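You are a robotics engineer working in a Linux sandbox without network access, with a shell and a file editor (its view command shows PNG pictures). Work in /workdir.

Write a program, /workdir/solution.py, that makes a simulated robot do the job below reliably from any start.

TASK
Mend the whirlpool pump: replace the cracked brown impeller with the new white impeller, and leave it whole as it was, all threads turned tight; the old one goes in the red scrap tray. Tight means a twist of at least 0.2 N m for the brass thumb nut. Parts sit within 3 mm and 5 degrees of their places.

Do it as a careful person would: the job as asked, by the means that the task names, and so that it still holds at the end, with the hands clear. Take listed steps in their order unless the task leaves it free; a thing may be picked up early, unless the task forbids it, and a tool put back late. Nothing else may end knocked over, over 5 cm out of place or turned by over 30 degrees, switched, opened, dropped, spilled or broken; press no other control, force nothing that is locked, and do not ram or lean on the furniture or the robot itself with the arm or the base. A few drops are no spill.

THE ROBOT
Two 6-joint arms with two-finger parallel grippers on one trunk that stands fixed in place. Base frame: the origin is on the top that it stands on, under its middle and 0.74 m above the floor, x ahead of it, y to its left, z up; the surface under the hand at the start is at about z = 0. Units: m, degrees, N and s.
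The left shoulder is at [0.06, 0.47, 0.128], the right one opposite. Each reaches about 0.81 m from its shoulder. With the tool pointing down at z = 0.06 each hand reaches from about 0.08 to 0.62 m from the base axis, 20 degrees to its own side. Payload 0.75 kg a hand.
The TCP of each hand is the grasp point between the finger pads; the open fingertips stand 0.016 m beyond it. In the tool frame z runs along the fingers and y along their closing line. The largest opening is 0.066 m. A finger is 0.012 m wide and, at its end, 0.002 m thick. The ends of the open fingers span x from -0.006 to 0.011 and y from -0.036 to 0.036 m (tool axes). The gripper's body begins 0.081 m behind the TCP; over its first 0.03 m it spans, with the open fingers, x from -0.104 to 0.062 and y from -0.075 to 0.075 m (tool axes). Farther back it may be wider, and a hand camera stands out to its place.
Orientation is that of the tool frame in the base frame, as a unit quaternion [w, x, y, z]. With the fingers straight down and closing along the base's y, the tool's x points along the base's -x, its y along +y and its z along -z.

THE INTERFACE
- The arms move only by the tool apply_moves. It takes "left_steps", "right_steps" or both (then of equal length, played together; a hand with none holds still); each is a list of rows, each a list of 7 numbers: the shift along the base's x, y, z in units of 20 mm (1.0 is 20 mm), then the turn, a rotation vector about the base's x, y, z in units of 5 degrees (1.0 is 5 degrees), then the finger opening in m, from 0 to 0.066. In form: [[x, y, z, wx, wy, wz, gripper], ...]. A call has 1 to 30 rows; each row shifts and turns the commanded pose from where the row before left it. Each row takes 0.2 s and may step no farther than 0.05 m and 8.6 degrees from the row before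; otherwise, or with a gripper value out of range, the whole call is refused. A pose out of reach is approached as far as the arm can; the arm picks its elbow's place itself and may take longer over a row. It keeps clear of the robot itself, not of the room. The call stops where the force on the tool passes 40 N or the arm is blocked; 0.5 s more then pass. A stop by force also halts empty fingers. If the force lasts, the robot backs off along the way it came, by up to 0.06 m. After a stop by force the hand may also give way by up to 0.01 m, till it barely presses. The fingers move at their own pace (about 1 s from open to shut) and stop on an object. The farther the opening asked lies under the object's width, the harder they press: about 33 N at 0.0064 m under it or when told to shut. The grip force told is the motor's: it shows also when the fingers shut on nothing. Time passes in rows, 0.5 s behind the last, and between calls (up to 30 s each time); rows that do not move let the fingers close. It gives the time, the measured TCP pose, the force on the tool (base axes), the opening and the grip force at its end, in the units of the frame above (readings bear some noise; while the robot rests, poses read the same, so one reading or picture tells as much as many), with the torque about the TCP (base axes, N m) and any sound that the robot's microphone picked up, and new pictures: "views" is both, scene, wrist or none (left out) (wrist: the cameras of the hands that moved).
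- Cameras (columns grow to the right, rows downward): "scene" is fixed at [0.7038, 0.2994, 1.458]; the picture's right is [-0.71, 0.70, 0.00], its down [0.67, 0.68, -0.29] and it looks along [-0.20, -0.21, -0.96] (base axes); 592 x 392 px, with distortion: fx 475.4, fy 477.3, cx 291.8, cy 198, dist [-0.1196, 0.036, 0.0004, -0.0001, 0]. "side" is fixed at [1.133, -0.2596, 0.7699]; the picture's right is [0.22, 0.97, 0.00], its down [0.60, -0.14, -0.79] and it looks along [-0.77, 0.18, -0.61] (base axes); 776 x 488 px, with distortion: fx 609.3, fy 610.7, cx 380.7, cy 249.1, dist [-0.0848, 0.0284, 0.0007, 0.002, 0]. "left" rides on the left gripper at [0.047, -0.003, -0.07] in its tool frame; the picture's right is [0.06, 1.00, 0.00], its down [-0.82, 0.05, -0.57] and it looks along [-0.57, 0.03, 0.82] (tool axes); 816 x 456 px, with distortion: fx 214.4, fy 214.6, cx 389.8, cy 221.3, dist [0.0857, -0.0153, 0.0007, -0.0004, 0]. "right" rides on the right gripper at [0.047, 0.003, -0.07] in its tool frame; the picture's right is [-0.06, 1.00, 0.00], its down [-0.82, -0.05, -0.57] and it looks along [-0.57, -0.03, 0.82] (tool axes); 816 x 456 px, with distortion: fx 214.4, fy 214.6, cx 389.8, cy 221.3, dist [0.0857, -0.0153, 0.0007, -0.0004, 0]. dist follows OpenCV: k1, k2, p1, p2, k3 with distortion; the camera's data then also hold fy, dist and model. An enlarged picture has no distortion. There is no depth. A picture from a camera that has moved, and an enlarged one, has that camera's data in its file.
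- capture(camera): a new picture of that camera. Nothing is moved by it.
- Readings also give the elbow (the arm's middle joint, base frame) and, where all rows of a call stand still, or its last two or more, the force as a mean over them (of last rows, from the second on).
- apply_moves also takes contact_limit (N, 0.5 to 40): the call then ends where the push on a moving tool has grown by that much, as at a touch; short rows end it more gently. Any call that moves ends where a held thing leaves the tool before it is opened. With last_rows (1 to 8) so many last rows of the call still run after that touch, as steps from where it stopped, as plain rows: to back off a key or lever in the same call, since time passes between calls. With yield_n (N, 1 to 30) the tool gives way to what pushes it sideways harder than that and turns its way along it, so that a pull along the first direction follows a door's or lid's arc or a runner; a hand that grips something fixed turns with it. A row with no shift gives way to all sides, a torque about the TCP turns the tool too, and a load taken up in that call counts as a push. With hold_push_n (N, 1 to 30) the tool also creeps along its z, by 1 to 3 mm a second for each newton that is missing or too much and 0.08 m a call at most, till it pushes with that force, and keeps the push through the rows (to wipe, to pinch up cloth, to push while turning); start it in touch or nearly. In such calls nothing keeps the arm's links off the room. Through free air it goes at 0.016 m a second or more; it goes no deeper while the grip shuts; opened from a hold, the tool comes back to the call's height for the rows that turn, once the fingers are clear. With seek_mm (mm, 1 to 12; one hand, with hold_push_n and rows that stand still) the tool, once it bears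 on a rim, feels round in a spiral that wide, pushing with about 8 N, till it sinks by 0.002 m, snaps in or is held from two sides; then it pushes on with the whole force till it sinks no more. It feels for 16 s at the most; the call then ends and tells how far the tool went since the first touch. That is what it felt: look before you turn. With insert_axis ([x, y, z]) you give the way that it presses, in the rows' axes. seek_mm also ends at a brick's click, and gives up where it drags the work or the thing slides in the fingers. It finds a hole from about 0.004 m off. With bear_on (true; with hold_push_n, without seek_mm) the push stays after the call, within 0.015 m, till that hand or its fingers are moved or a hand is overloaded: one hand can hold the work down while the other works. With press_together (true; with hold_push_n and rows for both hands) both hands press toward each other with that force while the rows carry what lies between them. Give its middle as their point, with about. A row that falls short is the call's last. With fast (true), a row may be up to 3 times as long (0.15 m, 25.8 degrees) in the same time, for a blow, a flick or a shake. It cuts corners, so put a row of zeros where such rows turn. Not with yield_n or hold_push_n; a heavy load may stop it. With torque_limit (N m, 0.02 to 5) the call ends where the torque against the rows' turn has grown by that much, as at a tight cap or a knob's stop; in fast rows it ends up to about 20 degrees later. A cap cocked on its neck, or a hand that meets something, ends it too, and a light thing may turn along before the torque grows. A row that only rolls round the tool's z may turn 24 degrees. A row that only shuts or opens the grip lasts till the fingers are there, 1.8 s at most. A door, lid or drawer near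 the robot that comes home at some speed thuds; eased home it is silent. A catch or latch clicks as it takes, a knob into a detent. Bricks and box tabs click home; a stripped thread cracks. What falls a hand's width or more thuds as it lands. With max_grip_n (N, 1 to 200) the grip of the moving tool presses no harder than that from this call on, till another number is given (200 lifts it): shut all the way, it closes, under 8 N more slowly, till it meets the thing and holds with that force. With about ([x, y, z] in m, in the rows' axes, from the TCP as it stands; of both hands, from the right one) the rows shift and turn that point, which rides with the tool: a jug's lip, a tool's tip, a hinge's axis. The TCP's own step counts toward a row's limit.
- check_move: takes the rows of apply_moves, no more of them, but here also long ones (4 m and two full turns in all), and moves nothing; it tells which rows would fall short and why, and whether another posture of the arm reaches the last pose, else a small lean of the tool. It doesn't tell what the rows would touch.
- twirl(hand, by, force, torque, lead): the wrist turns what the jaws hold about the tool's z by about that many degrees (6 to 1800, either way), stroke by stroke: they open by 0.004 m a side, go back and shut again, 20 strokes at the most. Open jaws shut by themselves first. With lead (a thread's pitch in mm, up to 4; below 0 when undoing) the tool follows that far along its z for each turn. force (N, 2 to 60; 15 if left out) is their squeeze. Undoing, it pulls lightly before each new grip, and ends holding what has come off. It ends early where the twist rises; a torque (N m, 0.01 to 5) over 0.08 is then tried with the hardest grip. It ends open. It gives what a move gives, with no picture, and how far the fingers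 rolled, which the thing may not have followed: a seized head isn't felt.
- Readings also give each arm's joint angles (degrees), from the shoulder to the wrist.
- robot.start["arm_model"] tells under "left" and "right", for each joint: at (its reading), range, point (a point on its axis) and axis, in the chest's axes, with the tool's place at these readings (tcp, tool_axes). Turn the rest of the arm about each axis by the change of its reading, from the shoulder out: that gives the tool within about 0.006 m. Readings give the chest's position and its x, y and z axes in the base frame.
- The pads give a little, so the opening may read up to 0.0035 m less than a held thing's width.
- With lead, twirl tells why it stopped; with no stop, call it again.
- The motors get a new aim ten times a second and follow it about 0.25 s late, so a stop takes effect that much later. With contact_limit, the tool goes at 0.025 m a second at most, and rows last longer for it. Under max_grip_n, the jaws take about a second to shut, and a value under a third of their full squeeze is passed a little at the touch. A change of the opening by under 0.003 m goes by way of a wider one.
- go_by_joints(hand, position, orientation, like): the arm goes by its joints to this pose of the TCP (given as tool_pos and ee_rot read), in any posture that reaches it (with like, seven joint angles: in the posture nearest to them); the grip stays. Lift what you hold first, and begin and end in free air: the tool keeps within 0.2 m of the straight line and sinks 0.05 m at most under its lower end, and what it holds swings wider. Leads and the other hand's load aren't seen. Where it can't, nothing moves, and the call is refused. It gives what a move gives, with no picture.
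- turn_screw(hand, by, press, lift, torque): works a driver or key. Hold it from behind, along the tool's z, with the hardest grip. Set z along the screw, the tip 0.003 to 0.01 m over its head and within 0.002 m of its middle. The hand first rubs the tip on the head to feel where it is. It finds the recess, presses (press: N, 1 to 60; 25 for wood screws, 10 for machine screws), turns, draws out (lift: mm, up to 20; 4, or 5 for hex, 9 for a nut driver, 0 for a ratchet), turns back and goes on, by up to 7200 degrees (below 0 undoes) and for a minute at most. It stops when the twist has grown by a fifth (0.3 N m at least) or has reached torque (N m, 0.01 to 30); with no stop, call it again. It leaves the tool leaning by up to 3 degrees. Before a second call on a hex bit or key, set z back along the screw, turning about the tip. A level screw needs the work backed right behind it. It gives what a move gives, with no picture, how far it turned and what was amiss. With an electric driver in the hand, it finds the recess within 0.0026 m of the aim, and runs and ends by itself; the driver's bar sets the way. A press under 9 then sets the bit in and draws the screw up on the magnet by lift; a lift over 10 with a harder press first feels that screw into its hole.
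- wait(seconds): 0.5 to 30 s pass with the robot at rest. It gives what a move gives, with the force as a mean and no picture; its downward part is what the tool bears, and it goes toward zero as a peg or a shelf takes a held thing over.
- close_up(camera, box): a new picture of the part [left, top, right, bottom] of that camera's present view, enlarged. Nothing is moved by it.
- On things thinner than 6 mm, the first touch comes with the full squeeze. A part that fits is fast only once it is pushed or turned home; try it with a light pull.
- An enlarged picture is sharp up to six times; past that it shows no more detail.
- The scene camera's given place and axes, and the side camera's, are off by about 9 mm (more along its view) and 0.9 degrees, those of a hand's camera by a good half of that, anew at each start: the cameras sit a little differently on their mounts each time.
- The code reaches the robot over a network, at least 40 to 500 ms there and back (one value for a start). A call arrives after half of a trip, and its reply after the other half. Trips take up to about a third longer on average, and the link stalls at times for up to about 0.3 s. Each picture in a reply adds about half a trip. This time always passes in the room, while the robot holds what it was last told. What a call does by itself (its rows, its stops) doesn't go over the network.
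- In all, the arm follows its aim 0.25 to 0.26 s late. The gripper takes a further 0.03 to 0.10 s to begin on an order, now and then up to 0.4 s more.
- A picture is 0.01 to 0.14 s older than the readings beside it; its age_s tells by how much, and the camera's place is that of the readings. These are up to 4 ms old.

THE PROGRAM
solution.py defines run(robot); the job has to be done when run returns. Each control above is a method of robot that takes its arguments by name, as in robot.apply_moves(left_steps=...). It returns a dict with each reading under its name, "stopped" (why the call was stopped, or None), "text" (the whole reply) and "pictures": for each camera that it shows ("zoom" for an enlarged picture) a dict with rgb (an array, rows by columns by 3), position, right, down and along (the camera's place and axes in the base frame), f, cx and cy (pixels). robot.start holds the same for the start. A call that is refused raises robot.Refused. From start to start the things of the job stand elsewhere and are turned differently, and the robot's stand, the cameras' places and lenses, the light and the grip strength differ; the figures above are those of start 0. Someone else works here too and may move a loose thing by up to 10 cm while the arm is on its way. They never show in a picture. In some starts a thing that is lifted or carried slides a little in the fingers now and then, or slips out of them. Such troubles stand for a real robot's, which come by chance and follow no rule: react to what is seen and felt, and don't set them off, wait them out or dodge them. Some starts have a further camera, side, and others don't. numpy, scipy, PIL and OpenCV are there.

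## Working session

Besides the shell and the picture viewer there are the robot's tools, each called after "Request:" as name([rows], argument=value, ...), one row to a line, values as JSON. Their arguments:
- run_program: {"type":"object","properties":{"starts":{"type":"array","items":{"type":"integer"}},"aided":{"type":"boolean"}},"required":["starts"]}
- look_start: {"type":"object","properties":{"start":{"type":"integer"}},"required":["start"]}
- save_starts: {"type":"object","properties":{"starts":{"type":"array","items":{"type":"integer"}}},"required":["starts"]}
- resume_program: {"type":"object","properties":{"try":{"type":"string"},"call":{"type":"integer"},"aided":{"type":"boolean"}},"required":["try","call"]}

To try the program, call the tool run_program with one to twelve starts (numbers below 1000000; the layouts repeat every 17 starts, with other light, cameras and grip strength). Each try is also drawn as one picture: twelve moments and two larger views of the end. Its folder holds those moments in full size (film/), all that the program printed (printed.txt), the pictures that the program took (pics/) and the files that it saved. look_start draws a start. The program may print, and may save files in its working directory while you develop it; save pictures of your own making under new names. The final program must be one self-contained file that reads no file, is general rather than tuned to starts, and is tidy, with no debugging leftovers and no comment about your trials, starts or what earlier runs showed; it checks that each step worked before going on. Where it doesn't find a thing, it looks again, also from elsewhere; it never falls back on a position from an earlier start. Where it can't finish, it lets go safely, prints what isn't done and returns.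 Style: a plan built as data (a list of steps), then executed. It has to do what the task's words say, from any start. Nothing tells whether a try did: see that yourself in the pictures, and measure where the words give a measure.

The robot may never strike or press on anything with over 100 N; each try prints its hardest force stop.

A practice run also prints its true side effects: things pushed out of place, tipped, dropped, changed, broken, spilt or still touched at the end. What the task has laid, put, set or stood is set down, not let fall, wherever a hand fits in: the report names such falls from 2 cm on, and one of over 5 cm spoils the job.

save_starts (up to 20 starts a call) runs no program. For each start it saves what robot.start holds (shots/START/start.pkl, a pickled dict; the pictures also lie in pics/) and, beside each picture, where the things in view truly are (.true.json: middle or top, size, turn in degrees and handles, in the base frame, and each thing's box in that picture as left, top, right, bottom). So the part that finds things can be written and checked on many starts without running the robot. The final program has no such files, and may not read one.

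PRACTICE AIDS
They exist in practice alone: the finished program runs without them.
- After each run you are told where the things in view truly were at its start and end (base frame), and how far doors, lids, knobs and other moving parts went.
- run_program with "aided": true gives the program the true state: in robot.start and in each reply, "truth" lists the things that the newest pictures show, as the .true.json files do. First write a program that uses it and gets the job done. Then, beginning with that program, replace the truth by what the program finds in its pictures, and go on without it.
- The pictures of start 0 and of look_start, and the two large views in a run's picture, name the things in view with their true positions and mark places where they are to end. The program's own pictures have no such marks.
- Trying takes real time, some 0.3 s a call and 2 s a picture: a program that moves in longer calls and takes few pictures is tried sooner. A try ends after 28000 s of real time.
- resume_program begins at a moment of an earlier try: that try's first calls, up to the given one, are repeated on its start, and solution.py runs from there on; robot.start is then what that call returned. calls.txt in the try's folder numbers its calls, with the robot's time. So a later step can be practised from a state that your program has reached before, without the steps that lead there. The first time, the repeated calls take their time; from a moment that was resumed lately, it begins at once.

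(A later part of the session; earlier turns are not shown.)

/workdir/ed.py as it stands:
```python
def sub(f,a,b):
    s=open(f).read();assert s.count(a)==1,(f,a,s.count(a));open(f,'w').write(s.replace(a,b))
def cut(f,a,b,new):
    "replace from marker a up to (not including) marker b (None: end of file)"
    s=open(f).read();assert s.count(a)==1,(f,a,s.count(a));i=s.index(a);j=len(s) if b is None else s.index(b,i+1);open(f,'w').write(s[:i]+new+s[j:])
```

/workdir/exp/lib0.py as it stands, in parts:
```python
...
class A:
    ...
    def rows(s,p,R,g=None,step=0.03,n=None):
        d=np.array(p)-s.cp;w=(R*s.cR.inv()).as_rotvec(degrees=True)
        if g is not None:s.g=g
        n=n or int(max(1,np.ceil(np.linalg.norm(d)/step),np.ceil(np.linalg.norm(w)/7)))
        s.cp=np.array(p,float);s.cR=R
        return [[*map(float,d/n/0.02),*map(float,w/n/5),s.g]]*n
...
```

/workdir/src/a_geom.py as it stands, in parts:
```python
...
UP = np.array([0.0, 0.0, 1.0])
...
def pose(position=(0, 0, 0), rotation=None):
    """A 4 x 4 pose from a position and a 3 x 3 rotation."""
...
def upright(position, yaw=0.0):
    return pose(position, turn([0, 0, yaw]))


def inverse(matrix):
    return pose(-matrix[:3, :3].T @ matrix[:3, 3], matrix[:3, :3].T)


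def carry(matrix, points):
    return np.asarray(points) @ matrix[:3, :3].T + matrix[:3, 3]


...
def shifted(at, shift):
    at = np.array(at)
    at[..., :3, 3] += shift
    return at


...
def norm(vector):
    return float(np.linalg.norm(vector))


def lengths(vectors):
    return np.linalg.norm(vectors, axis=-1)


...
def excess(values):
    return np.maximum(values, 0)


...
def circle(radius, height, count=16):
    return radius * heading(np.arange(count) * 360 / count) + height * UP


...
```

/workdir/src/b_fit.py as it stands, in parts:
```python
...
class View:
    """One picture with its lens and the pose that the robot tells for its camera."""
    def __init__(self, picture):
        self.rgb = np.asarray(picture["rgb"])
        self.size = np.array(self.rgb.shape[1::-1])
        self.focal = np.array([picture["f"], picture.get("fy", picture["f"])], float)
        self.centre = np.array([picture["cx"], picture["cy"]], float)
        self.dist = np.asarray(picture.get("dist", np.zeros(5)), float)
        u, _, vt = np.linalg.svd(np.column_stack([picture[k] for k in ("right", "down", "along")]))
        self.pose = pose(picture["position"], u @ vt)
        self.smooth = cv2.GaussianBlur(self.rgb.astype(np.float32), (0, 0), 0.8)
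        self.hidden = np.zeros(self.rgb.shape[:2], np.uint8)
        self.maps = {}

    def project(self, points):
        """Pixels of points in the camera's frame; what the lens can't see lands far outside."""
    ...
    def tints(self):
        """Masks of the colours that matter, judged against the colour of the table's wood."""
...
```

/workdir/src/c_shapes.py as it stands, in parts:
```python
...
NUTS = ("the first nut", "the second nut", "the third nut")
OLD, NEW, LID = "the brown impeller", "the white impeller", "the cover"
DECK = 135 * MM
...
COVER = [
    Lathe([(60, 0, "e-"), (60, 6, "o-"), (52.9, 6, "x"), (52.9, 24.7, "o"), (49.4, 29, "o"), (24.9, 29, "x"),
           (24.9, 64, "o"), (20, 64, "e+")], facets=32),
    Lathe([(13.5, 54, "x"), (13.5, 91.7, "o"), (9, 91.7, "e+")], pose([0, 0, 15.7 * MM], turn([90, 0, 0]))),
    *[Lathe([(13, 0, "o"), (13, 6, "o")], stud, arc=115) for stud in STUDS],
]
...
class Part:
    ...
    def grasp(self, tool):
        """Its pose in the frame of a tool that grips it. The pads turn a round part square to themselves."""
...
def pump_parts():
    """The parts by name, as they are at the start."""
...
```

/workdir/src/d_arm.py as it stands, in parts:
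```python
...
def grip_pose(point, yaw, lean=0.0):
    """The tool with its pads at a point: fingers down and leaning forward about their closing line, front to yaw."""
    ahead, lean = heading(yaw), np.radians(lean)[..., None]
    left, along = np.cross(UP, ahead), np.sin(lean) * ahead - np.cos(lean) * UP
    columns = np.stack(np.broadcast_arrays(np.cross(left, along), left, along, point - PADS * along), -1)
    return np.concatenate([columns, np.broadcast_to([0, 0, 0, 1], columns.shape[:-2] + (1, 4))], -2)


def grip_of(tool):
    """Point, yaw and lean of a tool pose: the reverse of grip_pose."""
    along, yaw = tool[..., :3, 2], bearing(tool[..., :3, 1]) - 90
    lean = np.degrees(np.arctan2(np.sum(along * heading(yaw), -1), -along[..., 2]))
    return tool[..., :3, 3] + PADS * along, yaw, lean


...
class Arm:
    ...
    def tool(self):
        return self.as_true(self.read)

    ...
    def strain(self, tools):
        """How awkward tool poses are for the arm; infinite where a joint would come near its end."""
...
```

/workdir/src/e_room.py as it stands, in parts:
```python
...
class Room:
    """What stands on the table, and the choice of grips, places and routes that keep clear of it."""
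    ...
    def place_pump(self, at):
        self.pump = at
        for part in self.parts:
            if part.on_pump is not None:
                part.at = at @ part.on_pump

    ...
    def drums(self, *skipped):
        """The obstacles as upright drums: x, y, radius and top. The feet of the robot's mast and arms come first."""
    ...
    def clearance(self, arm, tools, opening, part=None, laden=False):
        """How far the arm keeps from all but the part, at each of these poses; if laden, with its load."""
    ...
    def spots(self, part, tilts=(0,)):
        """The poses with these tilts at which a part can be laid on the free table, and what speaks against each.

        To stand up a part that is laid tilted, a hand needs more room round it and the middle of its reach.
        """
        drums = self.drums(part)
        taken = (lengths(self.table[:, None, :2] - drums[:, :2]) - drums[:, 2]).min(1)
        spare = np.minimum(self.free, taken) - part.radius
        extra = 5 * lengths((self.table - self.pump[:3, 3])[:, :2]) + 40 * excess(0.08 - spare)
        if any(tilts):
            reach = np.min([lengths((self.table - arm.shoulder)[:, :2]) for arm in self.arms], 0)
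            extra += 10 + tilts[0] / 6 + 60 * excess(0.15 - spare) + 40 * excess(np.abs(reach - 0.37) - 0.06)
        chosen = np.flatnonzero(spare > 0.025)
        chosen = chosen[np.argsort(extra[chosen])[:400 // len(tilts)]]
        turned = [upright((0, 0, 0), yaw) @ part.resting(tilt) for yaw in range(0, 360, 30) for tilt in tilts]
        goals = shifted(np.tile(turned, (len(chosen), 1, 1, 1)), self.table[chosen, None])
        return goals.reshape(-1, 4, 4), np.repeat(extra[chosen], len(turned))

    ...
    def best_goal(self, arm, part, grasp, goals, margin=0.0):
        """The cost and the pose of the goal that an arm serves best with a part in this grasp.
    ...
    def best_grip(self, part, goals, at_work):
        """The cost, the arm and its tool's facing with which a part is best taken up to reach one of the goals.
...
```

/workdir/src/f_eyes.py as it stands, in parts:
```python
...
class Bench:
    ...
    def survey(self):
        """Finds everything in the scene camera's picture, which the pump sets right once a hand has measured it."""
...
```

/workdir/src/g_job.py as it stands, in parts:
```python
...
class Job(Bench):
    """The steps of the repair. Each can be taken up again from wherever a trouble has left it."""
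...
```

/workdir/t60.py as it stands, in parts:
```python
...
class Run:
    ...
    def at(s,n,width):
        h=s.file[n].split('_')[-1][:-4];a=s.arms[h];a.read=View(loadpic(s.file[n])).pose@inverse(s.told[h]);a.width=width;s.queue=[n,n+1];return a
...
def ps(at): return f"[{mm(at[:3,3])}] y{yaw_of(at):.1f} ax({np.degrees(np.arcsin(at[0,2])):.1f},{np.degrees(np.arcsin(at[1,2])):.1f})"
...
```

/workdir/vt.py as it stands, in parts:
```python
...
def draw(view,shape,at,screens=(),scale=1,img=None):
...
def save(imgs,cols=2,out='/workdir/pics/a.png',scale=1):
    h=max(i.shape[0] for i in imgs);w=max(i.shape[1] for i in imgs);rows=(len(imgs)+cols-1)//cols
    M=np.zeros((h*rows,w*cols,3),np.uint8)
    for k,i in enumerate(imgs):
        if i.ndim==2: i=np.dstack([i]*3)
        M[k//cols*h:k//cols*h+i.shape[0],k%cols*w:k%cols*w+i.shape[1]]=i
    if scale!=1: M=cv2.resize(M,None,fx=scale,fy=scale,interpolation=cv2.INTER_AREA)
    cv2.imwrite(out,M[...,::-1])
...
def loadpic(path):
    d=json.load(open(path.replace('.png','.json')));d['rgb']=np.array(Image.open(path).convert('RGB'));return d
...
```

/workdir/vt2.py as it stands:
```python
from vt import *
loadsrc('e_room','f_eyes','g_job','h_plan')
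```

View /workdir/pics/a.png

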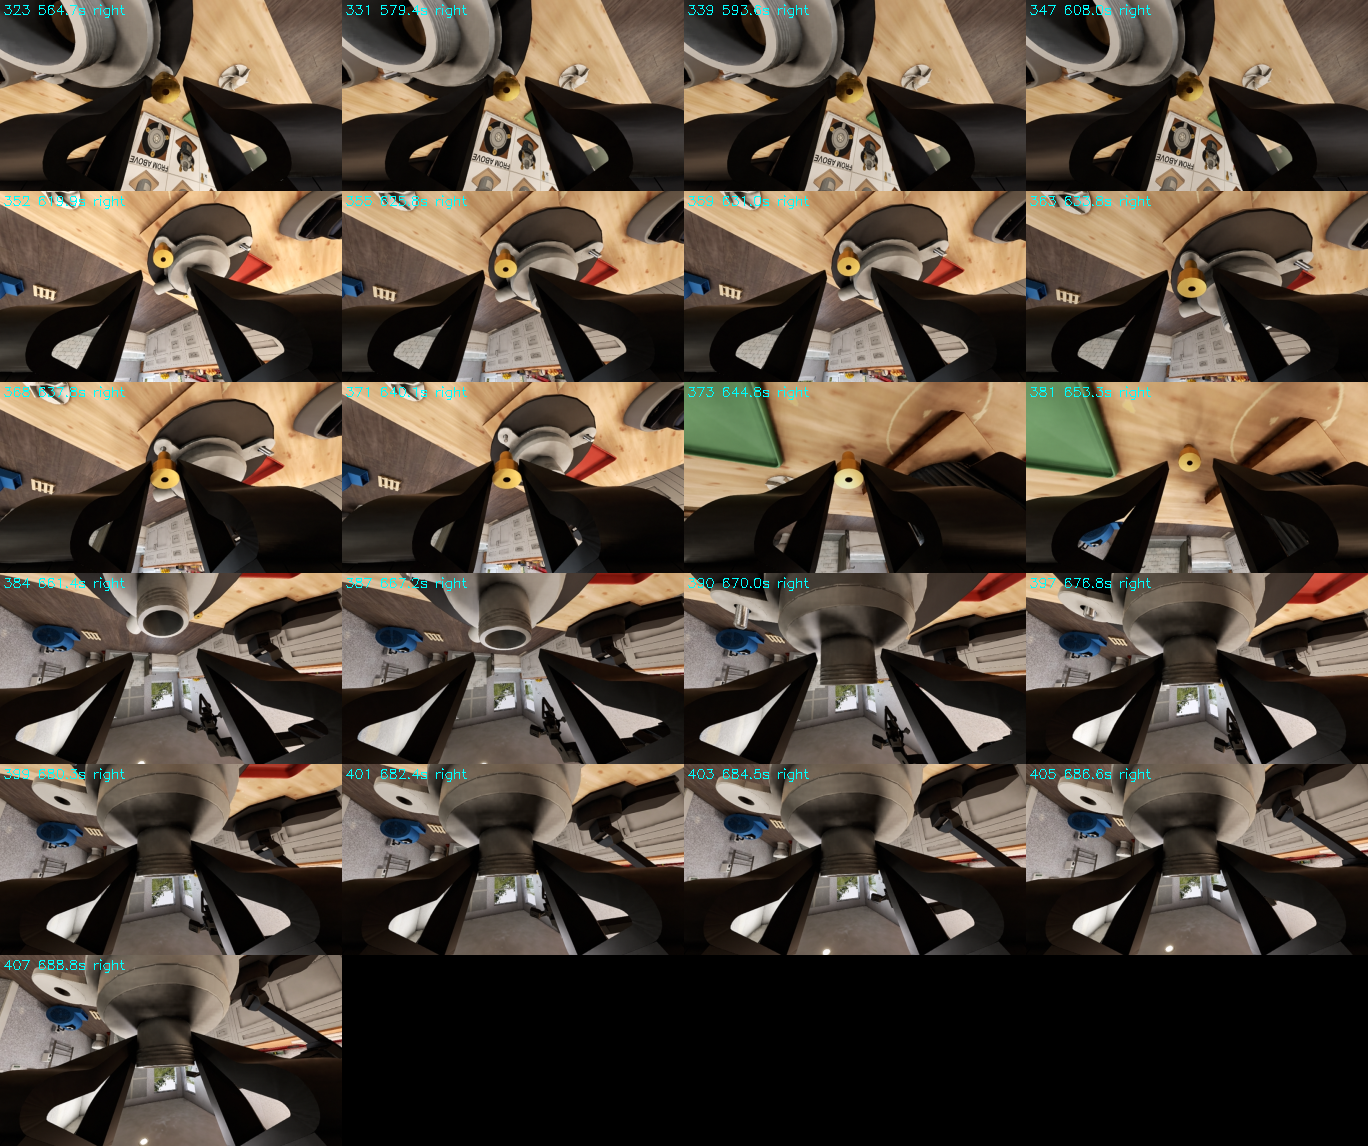

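View /workdir/runs/046_start1105/film.png

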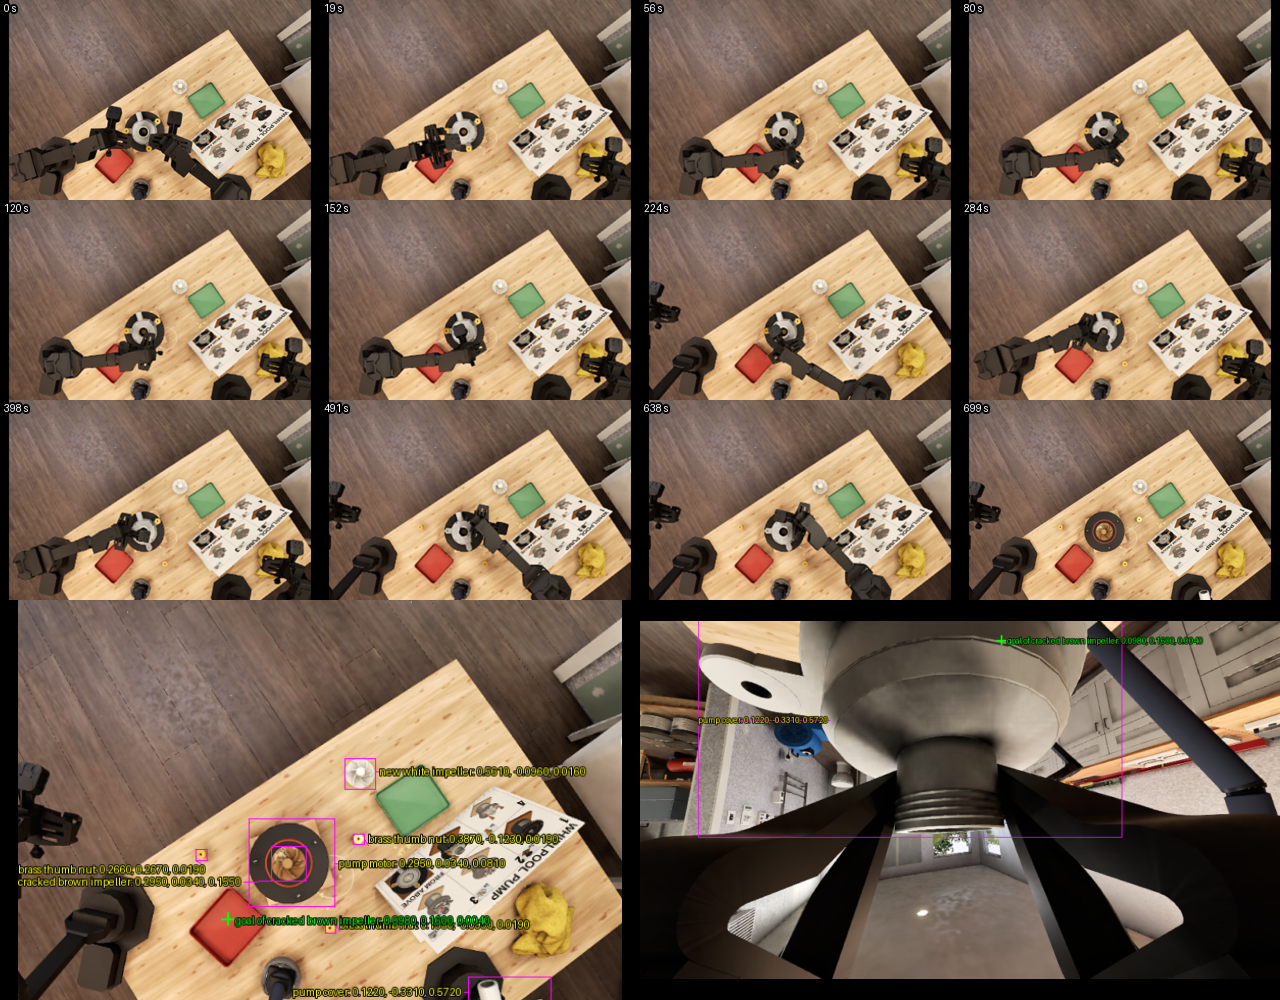

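Request:
save_starts(starts=[1105,1109,1112])

```text
shots/1105: start.pkl, pics/000_scene.true.json, pics/000_right.true.json, pics/000_left.true.json, pics/000_side.true.json
shots/1109: start.pkl, pics/000_scene.true.json, pics/000_right.true.json, pics/000_left.true.json, pics/000_side.true.json
shots/1112: start.pkl, pics/000_scene.true.json, pics/000_right.true.json, pics/000_left.true.json, pics/000_side.true.json
```

```bash
cd /workdir && export OMP_NUM_THREADS=1 && grep -H "^sim " runs/03[1-9]*/printed.txt | sed 's/runs.//;s/.printed.txt//' | tr '\n' ';'; echo; cat > t70.py <<'E'
from t60 import *
R=Run('046_start1105')
job=Job.__new__(Job);job.robot=R;job.parts=pump_parts();job.arms=list(R.arms.values());job.room=room=Room(job.arms,list(job.parts.values()))
room.place_pump(upright([.295,.034,DECK],119));job.pump_measured=True;job.withdraw=lambda:None
R.queue=[14];job.survey();print('tray',ps(room.tray),'leaf',ps(room.leaflet),'new',ps(job.parts[NEW].at))
for k,p in zip(NUTS,([.153,-.095,0],[.266,.267,0],[.387,-.123,0])): job.parts[k].on_pump=None;job.parts[k].at=upright(p)
cov=job.parts[LID];G=room.spots(cov);P=G[0][::12,:2,3];print(len(P),'spots',P.round(2).tolist()[:60])
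def info(arm,grasp):
    t=G[0]@inverse(grasp);s=arm.strain(np.stack([t,shifted(t,UP*cov.rise)])).max(0);ok=np.isfinite(s)
    g=room.clearance(arm,np.stack([t,shifted(t,UP*cov.rise)]),cov.opening,cov).min(0);print('   reachable',ok.sum(),'clear',(ok&(g>0)).sum(),'best gap',g[ok].max() if ok.any() else None,'spots',np.unique(G[0][ok&(g>0),:2,3].round(2),axis=0).tolist()[:8])
for at_work in job.arms:
    c,arm,f=room.best_grip(cov,G,at_work);print(at_work.side,'->',c,arm.side,np.round(grip_of(f)[1:]));info(arm,cov.grasp(shifted(f,cov.middle)))
a=R.at(384,.066);print('at 384',np.round(grip_of(a.tool)[1:]));f=pose((0,0,0),a.tool[:3,:3])
for dl in(-6,-3,0,3,6):
    f2=grip_pose(np.zeros(3),grip_of(f)[1],grip_of(f)[2]+dl);print(dl);info(a,cov.grasp(shifted(f2,cov.middle)))
v=View(loadpic(R.file[14]));im=v.rgb.copy();im[~v.tints['wood']]//=3
for p in P: cv2.circle(im,tuple(v.project(carry(inverse(v.pose),[*p,0])).round().astype(int)),2,(0,0,255),-1)
save([v.rgb,im])
E
python3 t70.py
```

```text
031_start158:sim 509.5 real 801 cpu 65;031_start159:sim 612.2 real 970 cpu 65;031_start163:sim 595.2 real 912 cpu 62;031_start2:sim 707.5 real 997 cpu 69;032_start172:sim 871.3 real 1580 cpu 107;032_start173:sim 1554.5 real 2529 cpu 219;032_start178:sim 1469.6 real 2489 cpu 208;032_start179:sim 1865.2 real 2836 cpu 281;033_start178:sim 159.7 real 353 cpu 52;033_start179:sim 198.7 real 400 cpu 48;038_start172:sim 2174.4 real 3562 cpu 450;038_start178:sim 1659.2 real 2730 cpu 383;038_start181:sim 1605.7 real 2596 cpu 362;038_start182:sim 2433.8 real 3820 cpu 409;039_start183:sim 1396.7 real 2668 cpu 116;039_start185:sim 1443.4 real 2716 cpu 118;039_start186:sim 1569.7 real 3006 cpu 112;039_start189:sim 1503.2 real 2758 cpu 110;
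Traceback (most recent call last):
  File "/workdir/t70.py", line 5, in <module>
    R.queue=[14];job.survey();print('tray',ps(room.tray),'leaf',ps(room.leaflet),'new',ps(job.parts[NEW].at))
                 ~~~~~~~~~~^^
  File "<string>", line 61, in survey
  File "/workdir/t60.py", line 12, in capture
    def capture(s,camera): return {'pictures':{camera:loadpic(s.file[s.queue.pop(0)])}}
                                                              ~~~~~~^^^^^^^^^^^^^^^^
KeyError: 14
```

View /workdir/pics/a.png

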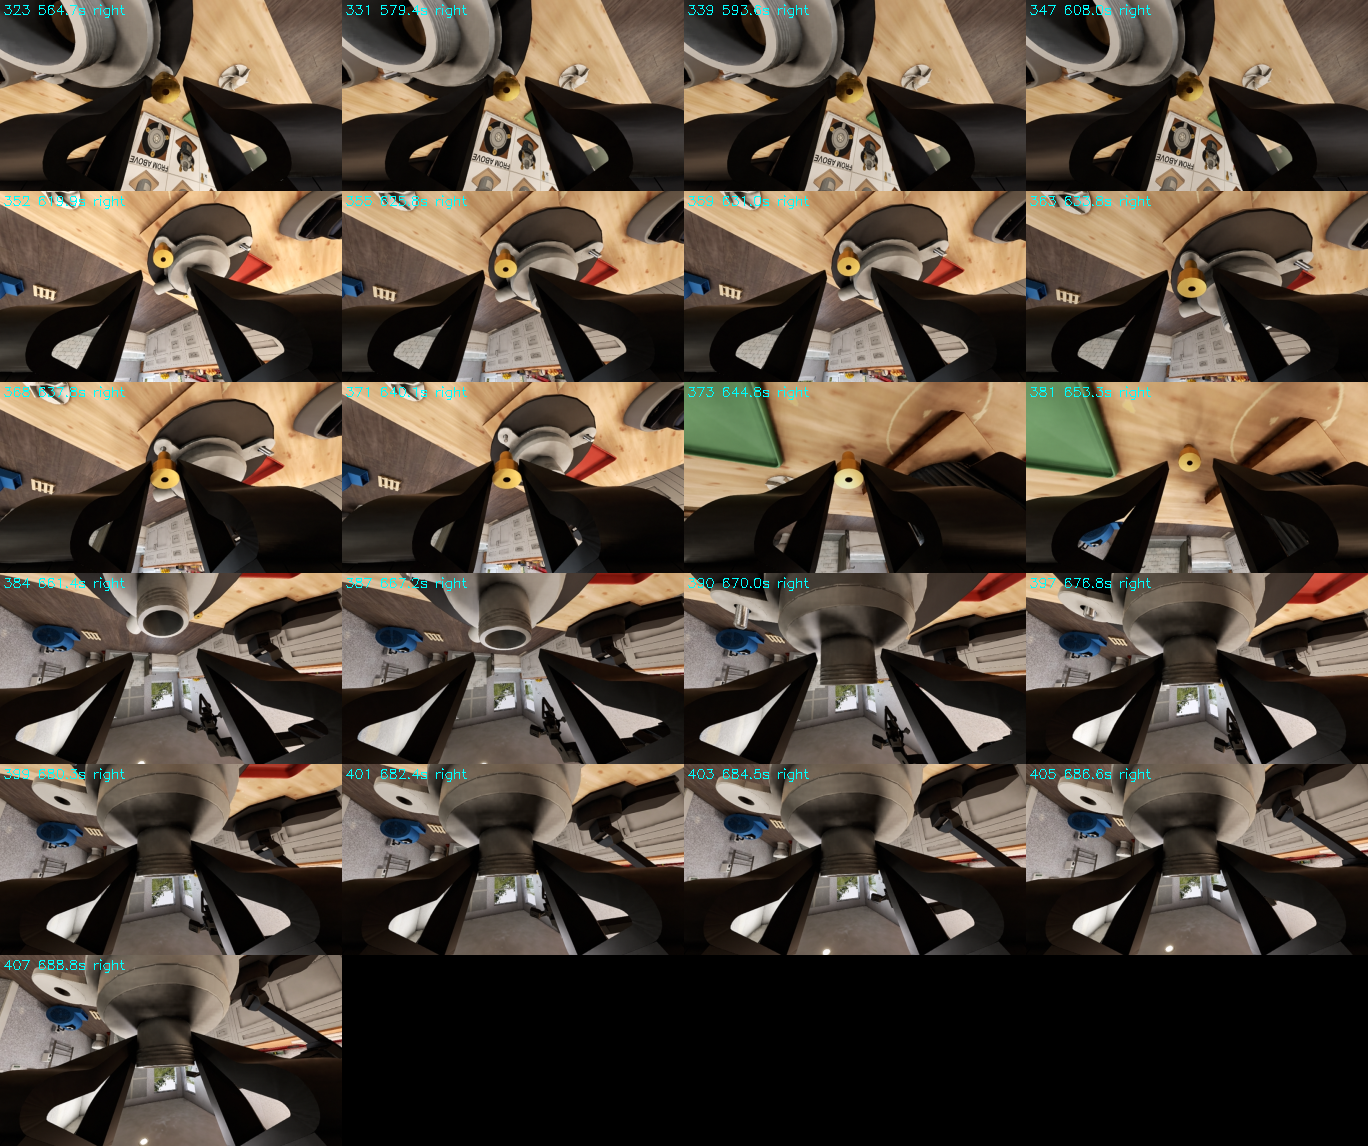

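```bash
cd /workdir && export OMP_NUM_THREADS=1 && sed -i "s/^R.queue=\[14\];/SC=max(n for n in R.file if 'scene' in R.file[n]);R.queue=[SC];/; s/R.file\[14\]/R.file[SC]/" t70.py && python3 t70.py
```

```text
tray [94.5 164.5 0.0] y149.6 ax(0.0,0.0) leaf [362.5 -395.8 0.0] y141.0 ax(0.0,0.0) new [554.9 -92.1 0.0] y0.0 ax(0.0,0.0)
4 spots [[0.75, -0.3], [0.72, -0.33], [0.75, -0.27], [0.69, -0.36]]
left -> 21.480010369326692 right [80. 40.]
   reachable 6 clear 1 best gap 0.005359636490784397 spots [[0.69, -0.36]]
right -> 20.780010369326696 right [80. 40.]
   reachable 6 clear 1 best gap 0.005359636490784397 spots [[0.69, -0.36]]
at 384 [66. 46.]
-6
   reachable 6 clear 1 best gap 0.0012023711989948942 spots [[0.69, -0.36]]
-3
   reachable 8 clear 1 best gap 0.0019001291252420845 spots [[0.69, -0.36]]
0
   reachable 10 clear 1 best gap 0.002159668198046808 spots [[0.69, -0.36]]
3
   reachable 10 clear 0 best gap -0.001903065156345727 spots []
6
   reachable 9 clear 0 best gap -0.0017081166728732354 spots []
```

View /workdir/pics/a.png

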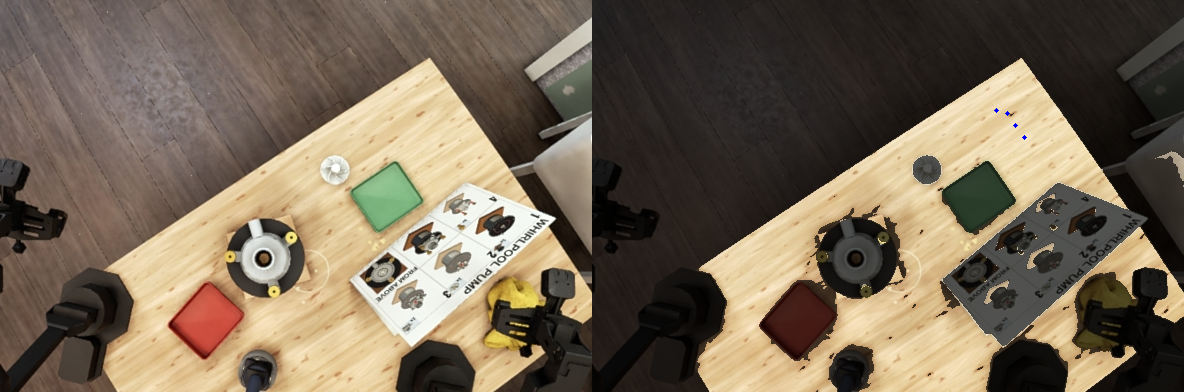

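```bash
cd /workdir && export OMP_NUM_THREADS=1 && python3 - <<'E'
from ed import *
sub('src/e_room.py','''        To stand up a part that is laid tilted, a hand needs more room round it and the middle of its reach.
''','''        A tight spot is the last resort; it can do for a wide part, which fills little of the circle round it.
        To stand up a part that is laid tilted, a hand needs more room round it and the middle of its reach.
''')
sub('src/e_room.py','''        extra = 5 * lengths((self.table - self.pump[:3, 3])[:, :2]) + 40 * excess(0.08 - spare)
''','''        extra = 5 * lengths((self.table - self.pump[:3, 3])[:, :2]) + 40 * excess(0.08 - spare)
        extra += 400 * excess(0.025 - spare)
''')
sub('src/e_room.py','''np.flatnonzero(spare > 0.025)''','''np.flatnonzero(spare > 0.025 - 0.8 * excess(part.radius - 0.04))''')
E
cat >> t70.py <<'E'
d=room.drums(cov);taken=(lengths(room.table[:,None,:2]-d[:,:2])-d[:,2]).min(1)
c,arm,f=room.best_grip(cov,G,job.arms[1]);c2,goal=room.best_goal(arm,cov,cov.grasp(shifted(f,cov.middle)),G);k=lengths(room.table-goal[:3,3]).argmin()
print('GOAL',ps(goal),'free',room.free[k]-cov.radius,'taken',taken[k]-cov.radius)
for dl in(0,3,6):
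    f2=grip_pose(np.zeros(3),66.,46.+dl);c2,g2=room.best_goal(a,cov,cov.grasp(shifted(f2,cov.middle)),G);print('old grip',dl,c2,ps(g2))
im=draw(v,COVER,inverse(v.pose)@goal,scale=2);save([im],1)
E
cat > t71.py <<'E'
from t60 import *
ims=[]
for run in('046_start1109','046_start1112'):
    R=Run(run);rows=[]
    for n in sorted(R.file):
        f=R.file[n]
        if 'zoom' in f or 'scene' in f or n+1 in R.file and 'zoom' in R.file[n+1]: continue
        rows.append(n)
    P={'046_start1109':(.166,.075),'046_start1112':(.32,.042)}[run];out=[]
    for n in rows:
        d=json.load(open(R.file[n].replace('.png','.json')))
        if norm(np.array(d['position'][:2])-P)<.13 and d['position'][2]>.2: out.append(n)
    print(run,[(n,R.file[n].split('_')[-1][0]) for n in out])
    mid=[n for n in out if R.time[n]>R.time[max(R.file)]*.4][:30]
    for n in mid[:24]:
        im=cv2.resize(loadpic(R.file[n])['rgb'],(272,152),interpolation=cv2.INTER_AREA);cv2.putText(im,f"{n} {R.file[n].split('_')[-1][0]}",(3,14),0,.5,(0,255,255),1);ims.append(im)
    ims+=[np.zeros((152,272,3),np.uint8)]*(-len(ims)%6)
save(ims,6,'/workdir/pics/b.png')
E
(python3 t71.py > /tmp/b 2>&1 & python3 t70.py | cut -c1-250; wait); cut -c1-600 /tmp/b
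```

```text
tray [94.5 164.5 0.0] y149.6 ax(0.0,0.0) leaf [362.5 -395.8 0.0] y141.0 ax(0.0,0.0) new [554.9 -92.1 0.0] y0.0 ax(0.0,0.0)
47 spots [[0.75, -0.3], [0.72, -0.33], [0.75, -0.27], [0.69, -0.36], [0.72, -0.3], [0.72, -0.27], [0.72, -0.36], [0.75, -0.33], [0.78, -0.3], [0.72, -0.24], [0.69, -0.39], [0.66, -0.36], [0.69, -0.33], [0.09, -0.21], [0.12, -0.21], [0.75, -0.24], [0.
left -> 17.261086577012037 right [65. 20.]
   reachable 117 clear 90 best gap 0.039617496609419066 spots [[0.06, -0.18], [0.06, -0.15], [0.06, -0.12], [0.09, -0.27], [0.09, -0.24], [0.09, -0.21], [0.09, -0.18], [0.12, -0.24]]
right -> 16.561086577012038 right [65. 20.]
   reachable 117 clear 90 best gap 0.039617496609419066 spots [[0.06, -0.18], [0.06, -0.15], [0.06, -0.12], [0.09, -0.27], [0.09, -0.24], [0.09, -0.21], [0.09, -0.18], [0.12, -0.24]]
at 384 [66. 46.]
-6
   reachable 152 clear 72 best gap 0.03987304734495747 spots [[0.06, -0.18], [0.06, -0.15], [0.06, -0.12], [0.09, -0.27], [0.09, -0.24], [0.09, -0.21], [0.09, -0.18], [0.12, -0.24]]
-3
   reachable 161 clear 68 best gap 0.039966298735167625 spots [[0.06, -0.18], [0.06, -0.15], [0.06, -0.12], [0.09, -0.27], [0.09, -0.24], [0.09, -0.21], [0.09, -0.18], [0.12, -0.24]]
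0
   reachable 168 clear 60 best gap 0.04007334715065642 spots [[0.06, -0.18], [0.06, -0.15], [0.06, -0.12], [0.09, -0.27], [0.09, -0.24], [0.09, -0.21], [0.09, -0.18], [0.12, -0.24]]
3
   reachable 166 clear 53 best gap 0.04019389917915774 spots [[0.06, -0.18], [0.06, -0.15], [0.06, -0.12], [0.09, -0.27], [0.09, -0.24], [0.09, -0.21], [0.09, -0.18], [0.12, -0.24]]
6
   reachable 167 clear 49 best gap 0.040327624395941085 spots [[0.06, -0.18], [0.06, -0.15], [0.06, -0.12], [0.09, -0.27], [0.09, -0.24], [0.09, -0.21], [0.09, -0.18], [0.12, -0.24]]
GOAL [90.0 -210.0 0.0] y150.0 ax(0.0,0.0) free 0.008968988776206971 taken 0.025125893705247995
old grip 0 18.12753328041922 [660.0 -360.0 0.0] y30.0 ax(0.0,0.0)
old grip 3 19.009645947678685 [660.0 -360.0 0.0] y30.0 ax(0.0,0.0)
old grip 6 19.979955067116823 [660.0 -360.0 0.0] y30.0 ax(0.0,0.0)
046_start1109 [(4, 'l'), (13, 'l'), (103, 'l'), (118, 'l'), (134, 'l'), (214, 'l'), (229, 'l'), (244, 'l'), (326, 'l'), (345, 'l'), (364, 'r'), (367, 'r'), (370, 'r'), (373, 'r'), (378, 'r'), (380, 'r'), (390, 'r'), (393, 'r'), (396, 'r'), (401, 'r'), (403, 'r'), (433, 'l'), (436, 'l'), (448, 'l'), (451, 'l'), (455, 'r'), (458, 'r'), (471, 'r'), (474, 'r'), (487, 'r'), (490, 'r'), (508, 'l'), (539, 'l'), (637, 'l'), (662, 'l'), (681, 'l'), (812, 'l'), (828, 'l'), (843, 'l'), (933, 'l')]
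046_start1112 [(6, 'l'), (15, 'l'), (100, 'l'), (115, 'l'), (130, 'l'), (219, 'l'), (234, 'l'), (255, 'r'), (394, 'l'), (397, 'l'), (400, 'l'), (404, 'l'), (406, 'l'), (420, 'l'), (422, 'l'), (425, 'l'), (430, 'l'), (432, 'l'), (465, 'r'), (467, 'r'), (479, 'r'), (482, 'r'), (487, 'l'), (490, 'l'), (503, 'l'), (506, 'l'), (520, 'l'), (523, 'l'), (539, 'l'), (575, 'l'), (676, 'l'), (692, 'l'), (730, 'l'), (856, 'l'), (952, 'r'), (1074, 'r')]
```

View /workdir/pics/a.png

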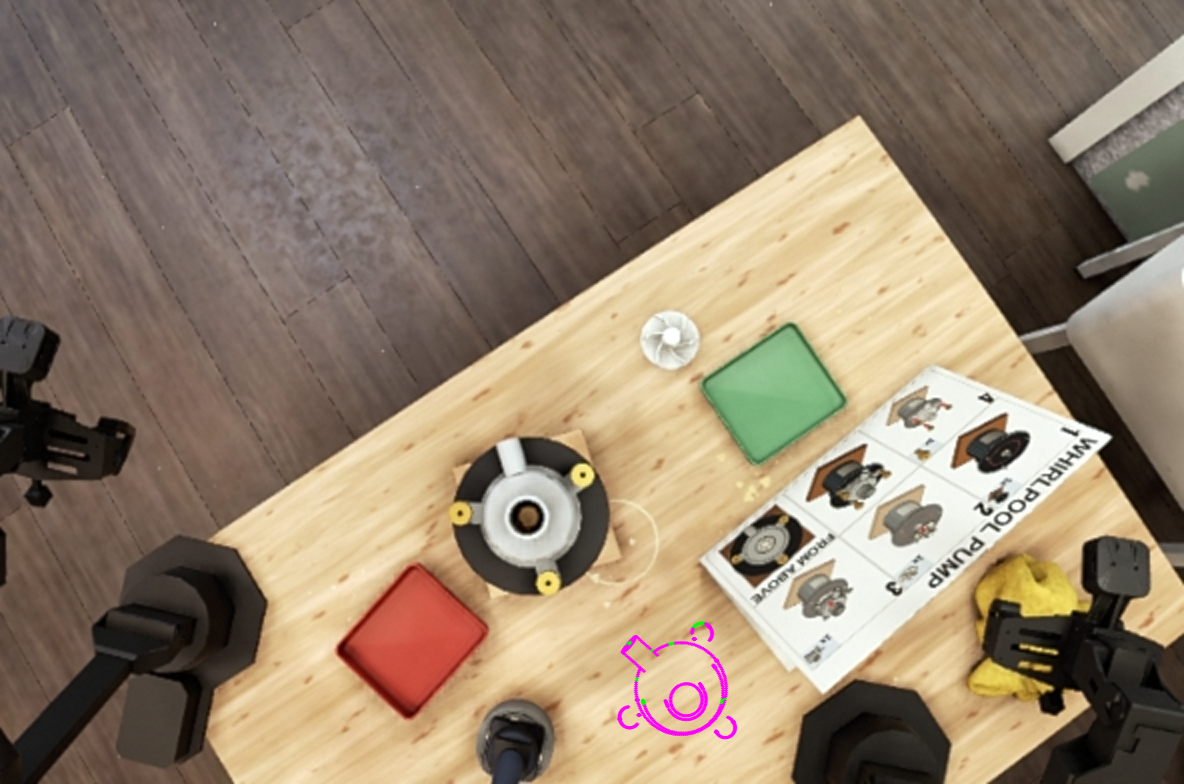

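View /workdir/pics/b.png

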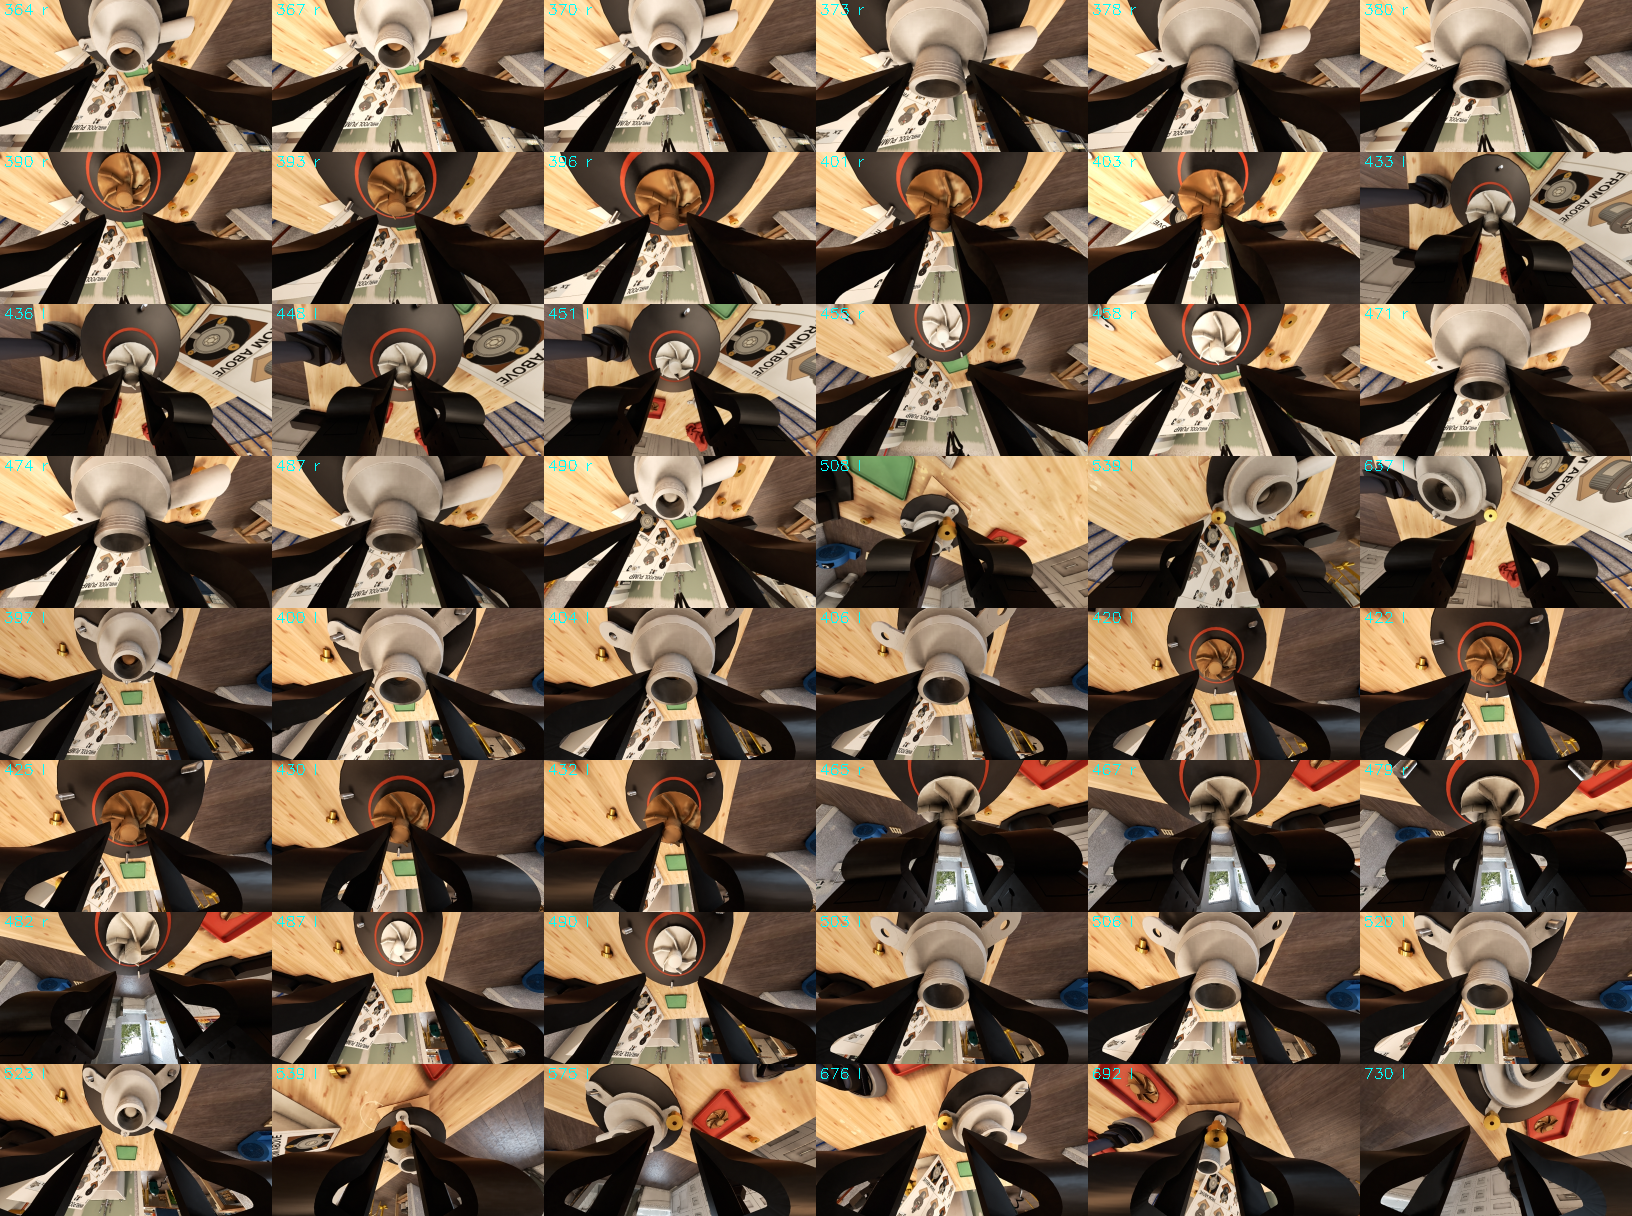

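```bash
cd /workdir && md5sum solution.py && diff -r src bak/src12; grep -n "preview" -n src/*.py; nproc; free -g
```

```text
1c5d7dfd895cd7dadadf4dac2d255778  solution.py
diff -r src/e_room.py bak/src12/e_room.py
119d118
<         A tight spot is the last resort; it can do for a wide part, which fills little of the circle round it.
126d124
<         extra += 400 * excess(0.025 - spare)
130c128
<         chosen = np.flatnonzero(spare > 0.025 - 0.8 * excess(part.radius - 0.04))
---
>         chosen = np.flatnonzero(spare > 0.025)
src/g_job.py:167:    def preview(self, arm, cover, facing, goals):
src/g_job.py:185:                self.preview(arm, part, facing, goals)
2
               total        used        free      shared  buff/cache   available
Mem:               3           0           3           0           0           3
Swap:              0           0           0
```

```bash
cd /workdir && grep -n "def pick" -A95 src/g_*.py | head -220
```

```text
180:    def pick(self, part, goals):
181-        """Takes up a part, if possible in a grip that suits one of the goals."""
182-        for _ in range(3):
183-            arm, facing = self.choose_grip(part, goals)
184-            if part.name == LID:
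185-                self.preview(arm, part, facing, goals)
186-            if self.approach(arm, part, facing):
187-                break
188-        part.tried += (facing,)
189-        self.straddle(arm, part, facing)
190-        arm.send([SHUT])
191-        if abs(arm.width - part.width) > 0.005:
192-            raise Trouble(f"the fingers did not close on {part.name}")
193-        gripped, mounted, part.on_pump = arm.aim, part.on_pump, None
194-        arm.load, arm.grasp = part, part.grasp(arm.tool)
195-        if mounted is not None:
196-            rest = NUT_LOOSE if part.shape is NUT else part.seat[2, 3]
197-            held_back = not arm.pull(0.009, 24)
198-            if held_back or self.see_pump(arm, part)[2, 3] < rest + 2.5 * MM:
199-                arm.send(between(arm.aim, gripped, 0.01))
200-                part.on_pump, part.thread = mounted, 400 * (held_back or len(part.tried) > 1)
201-                self.let_go(arm)
202-                raise Trouble(f"{part.name} does not come off")
203-        part.tried = ()
204-        arm.rise(part.rise - (0.015 if mounted is not None else 0))
205-
206-    def let_go(self, arm):
207-        """Takes the load off the hand, opens it and draws it up."""
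208-        part, arm.load = arm.load, None
209-        arm.send([pose(arm.leading(arm.tool)[:3, 3], arm.aim[:3, :3]), part.opening])
210-        arm.rise(part.rise)
211-
212-    def bring_over(self, arm, goals):
213-        """Holds the part in the hand over the best of the goals; gives that goal and the hand camera's pictures."""
214-        part = arm.load
215-        cost, goal = self.room.best_goal(arm, part, arm.grasp, goals)
216-        if not np.isfinite(cost):
217-            raise Trouble(f"there is no room to put {part.name} down")
218-        self.go(arm, shifted(goal, UP * part.rise) @ inverse(arm.grasp))
219-        views = arm.look()
220-        self.see_load(arm, views)
221-        return goal, views
222-
223-    def put_down(self, arm, goals):
224-        """Sets the held part down at the best of the goals and sees that it is there."""
225-        part = arm.load
226-        goal, _ = self.bring_over(arm, goals)
227-        arm.follow(between(arm.as_true(arm.aim), shifted(goal, UP * 0.008) @ inverse(arm.grasp), 0.012))
228-        arm.note_lag()
229-        if not arm.press(0.033, 4, 3 * MM):
230-            raise Trouble(f"nothing bears {part.name}")
231-        self.let_go(arm)
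232-        if tilt_of(goal) < 15:
233-            self.see_part(arm, part, 0.012)
234-        else:
235-            self.locate(part)
236-
237-    def cost(self, arm, goals):
238-        return self.room.best_goal(arm, arm.load, arm.grasp, goals)[0]
239-
240-    def set_aside(self, arm):
241-        """Sets the held part down on the table."""
242-        self.put_down(arm, min(self.room.ways_aside(arm.load), key=lambda goals: self.cost(arm, goals)))
243-
244-    def fetch(self, part, goals):
245-        """Gives an arm that holds the part so that it can reach one of the goals; regrips on the table if need be."""
246-        for _ in range(12):
247-            arm = self.laden
248-            if not arm:
249-                self.pick(part, goals)
250-                continue
251-            self.see_load(arm, arm.look())
252-            if arm.load is part and np.isfinite(self.cost(arm, goals)):
253-                return arm
254-            self.set_aside(arm)
255-        raise Trouble(f"{part.name} can't be brought where it belongs")
256-
257-    def align(self, part, place, tolerance):
258-        """Holds the part in the hand at a pose of the pump's frame."""
259-        arm = self.arm
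260-        for _ in range(4):
261-            arm.settle(self.room.pump @ place @ inverse(arm.grasp), tolerance, 4)
262-            miss = offset(self.see_pump(arm, part), place)
263-            if norm(miss[:2]) < tolerance and abs(miss[2]) < 3 * MM and (abs(miss[5]) < 2 or not part.period):
264-                return
265-
266-    def slip_on(self, part, tip, rest, force, play):
267-        """Lowers a part over its studs or its shaft, from their tip to where it rests, and leaves it there.
268-
269-        Where it meets the tip instead, it feels round in steps of the play that it has.
270-        """
271-        room = self.room
272-        arm = self.fetch(part, room.seats(part))
273-        _, goal = room.best_goal(arm, part, arm.grasp, room.seats(part))
274-        seat = shifted(inverse(room.pump) @ goal, -UP * part.seat[2, 3])
275-        self.go(arm, room.pump @ shifted(seat, UP * (tip + 0.03)) @ inverse(arm.grasp))
```

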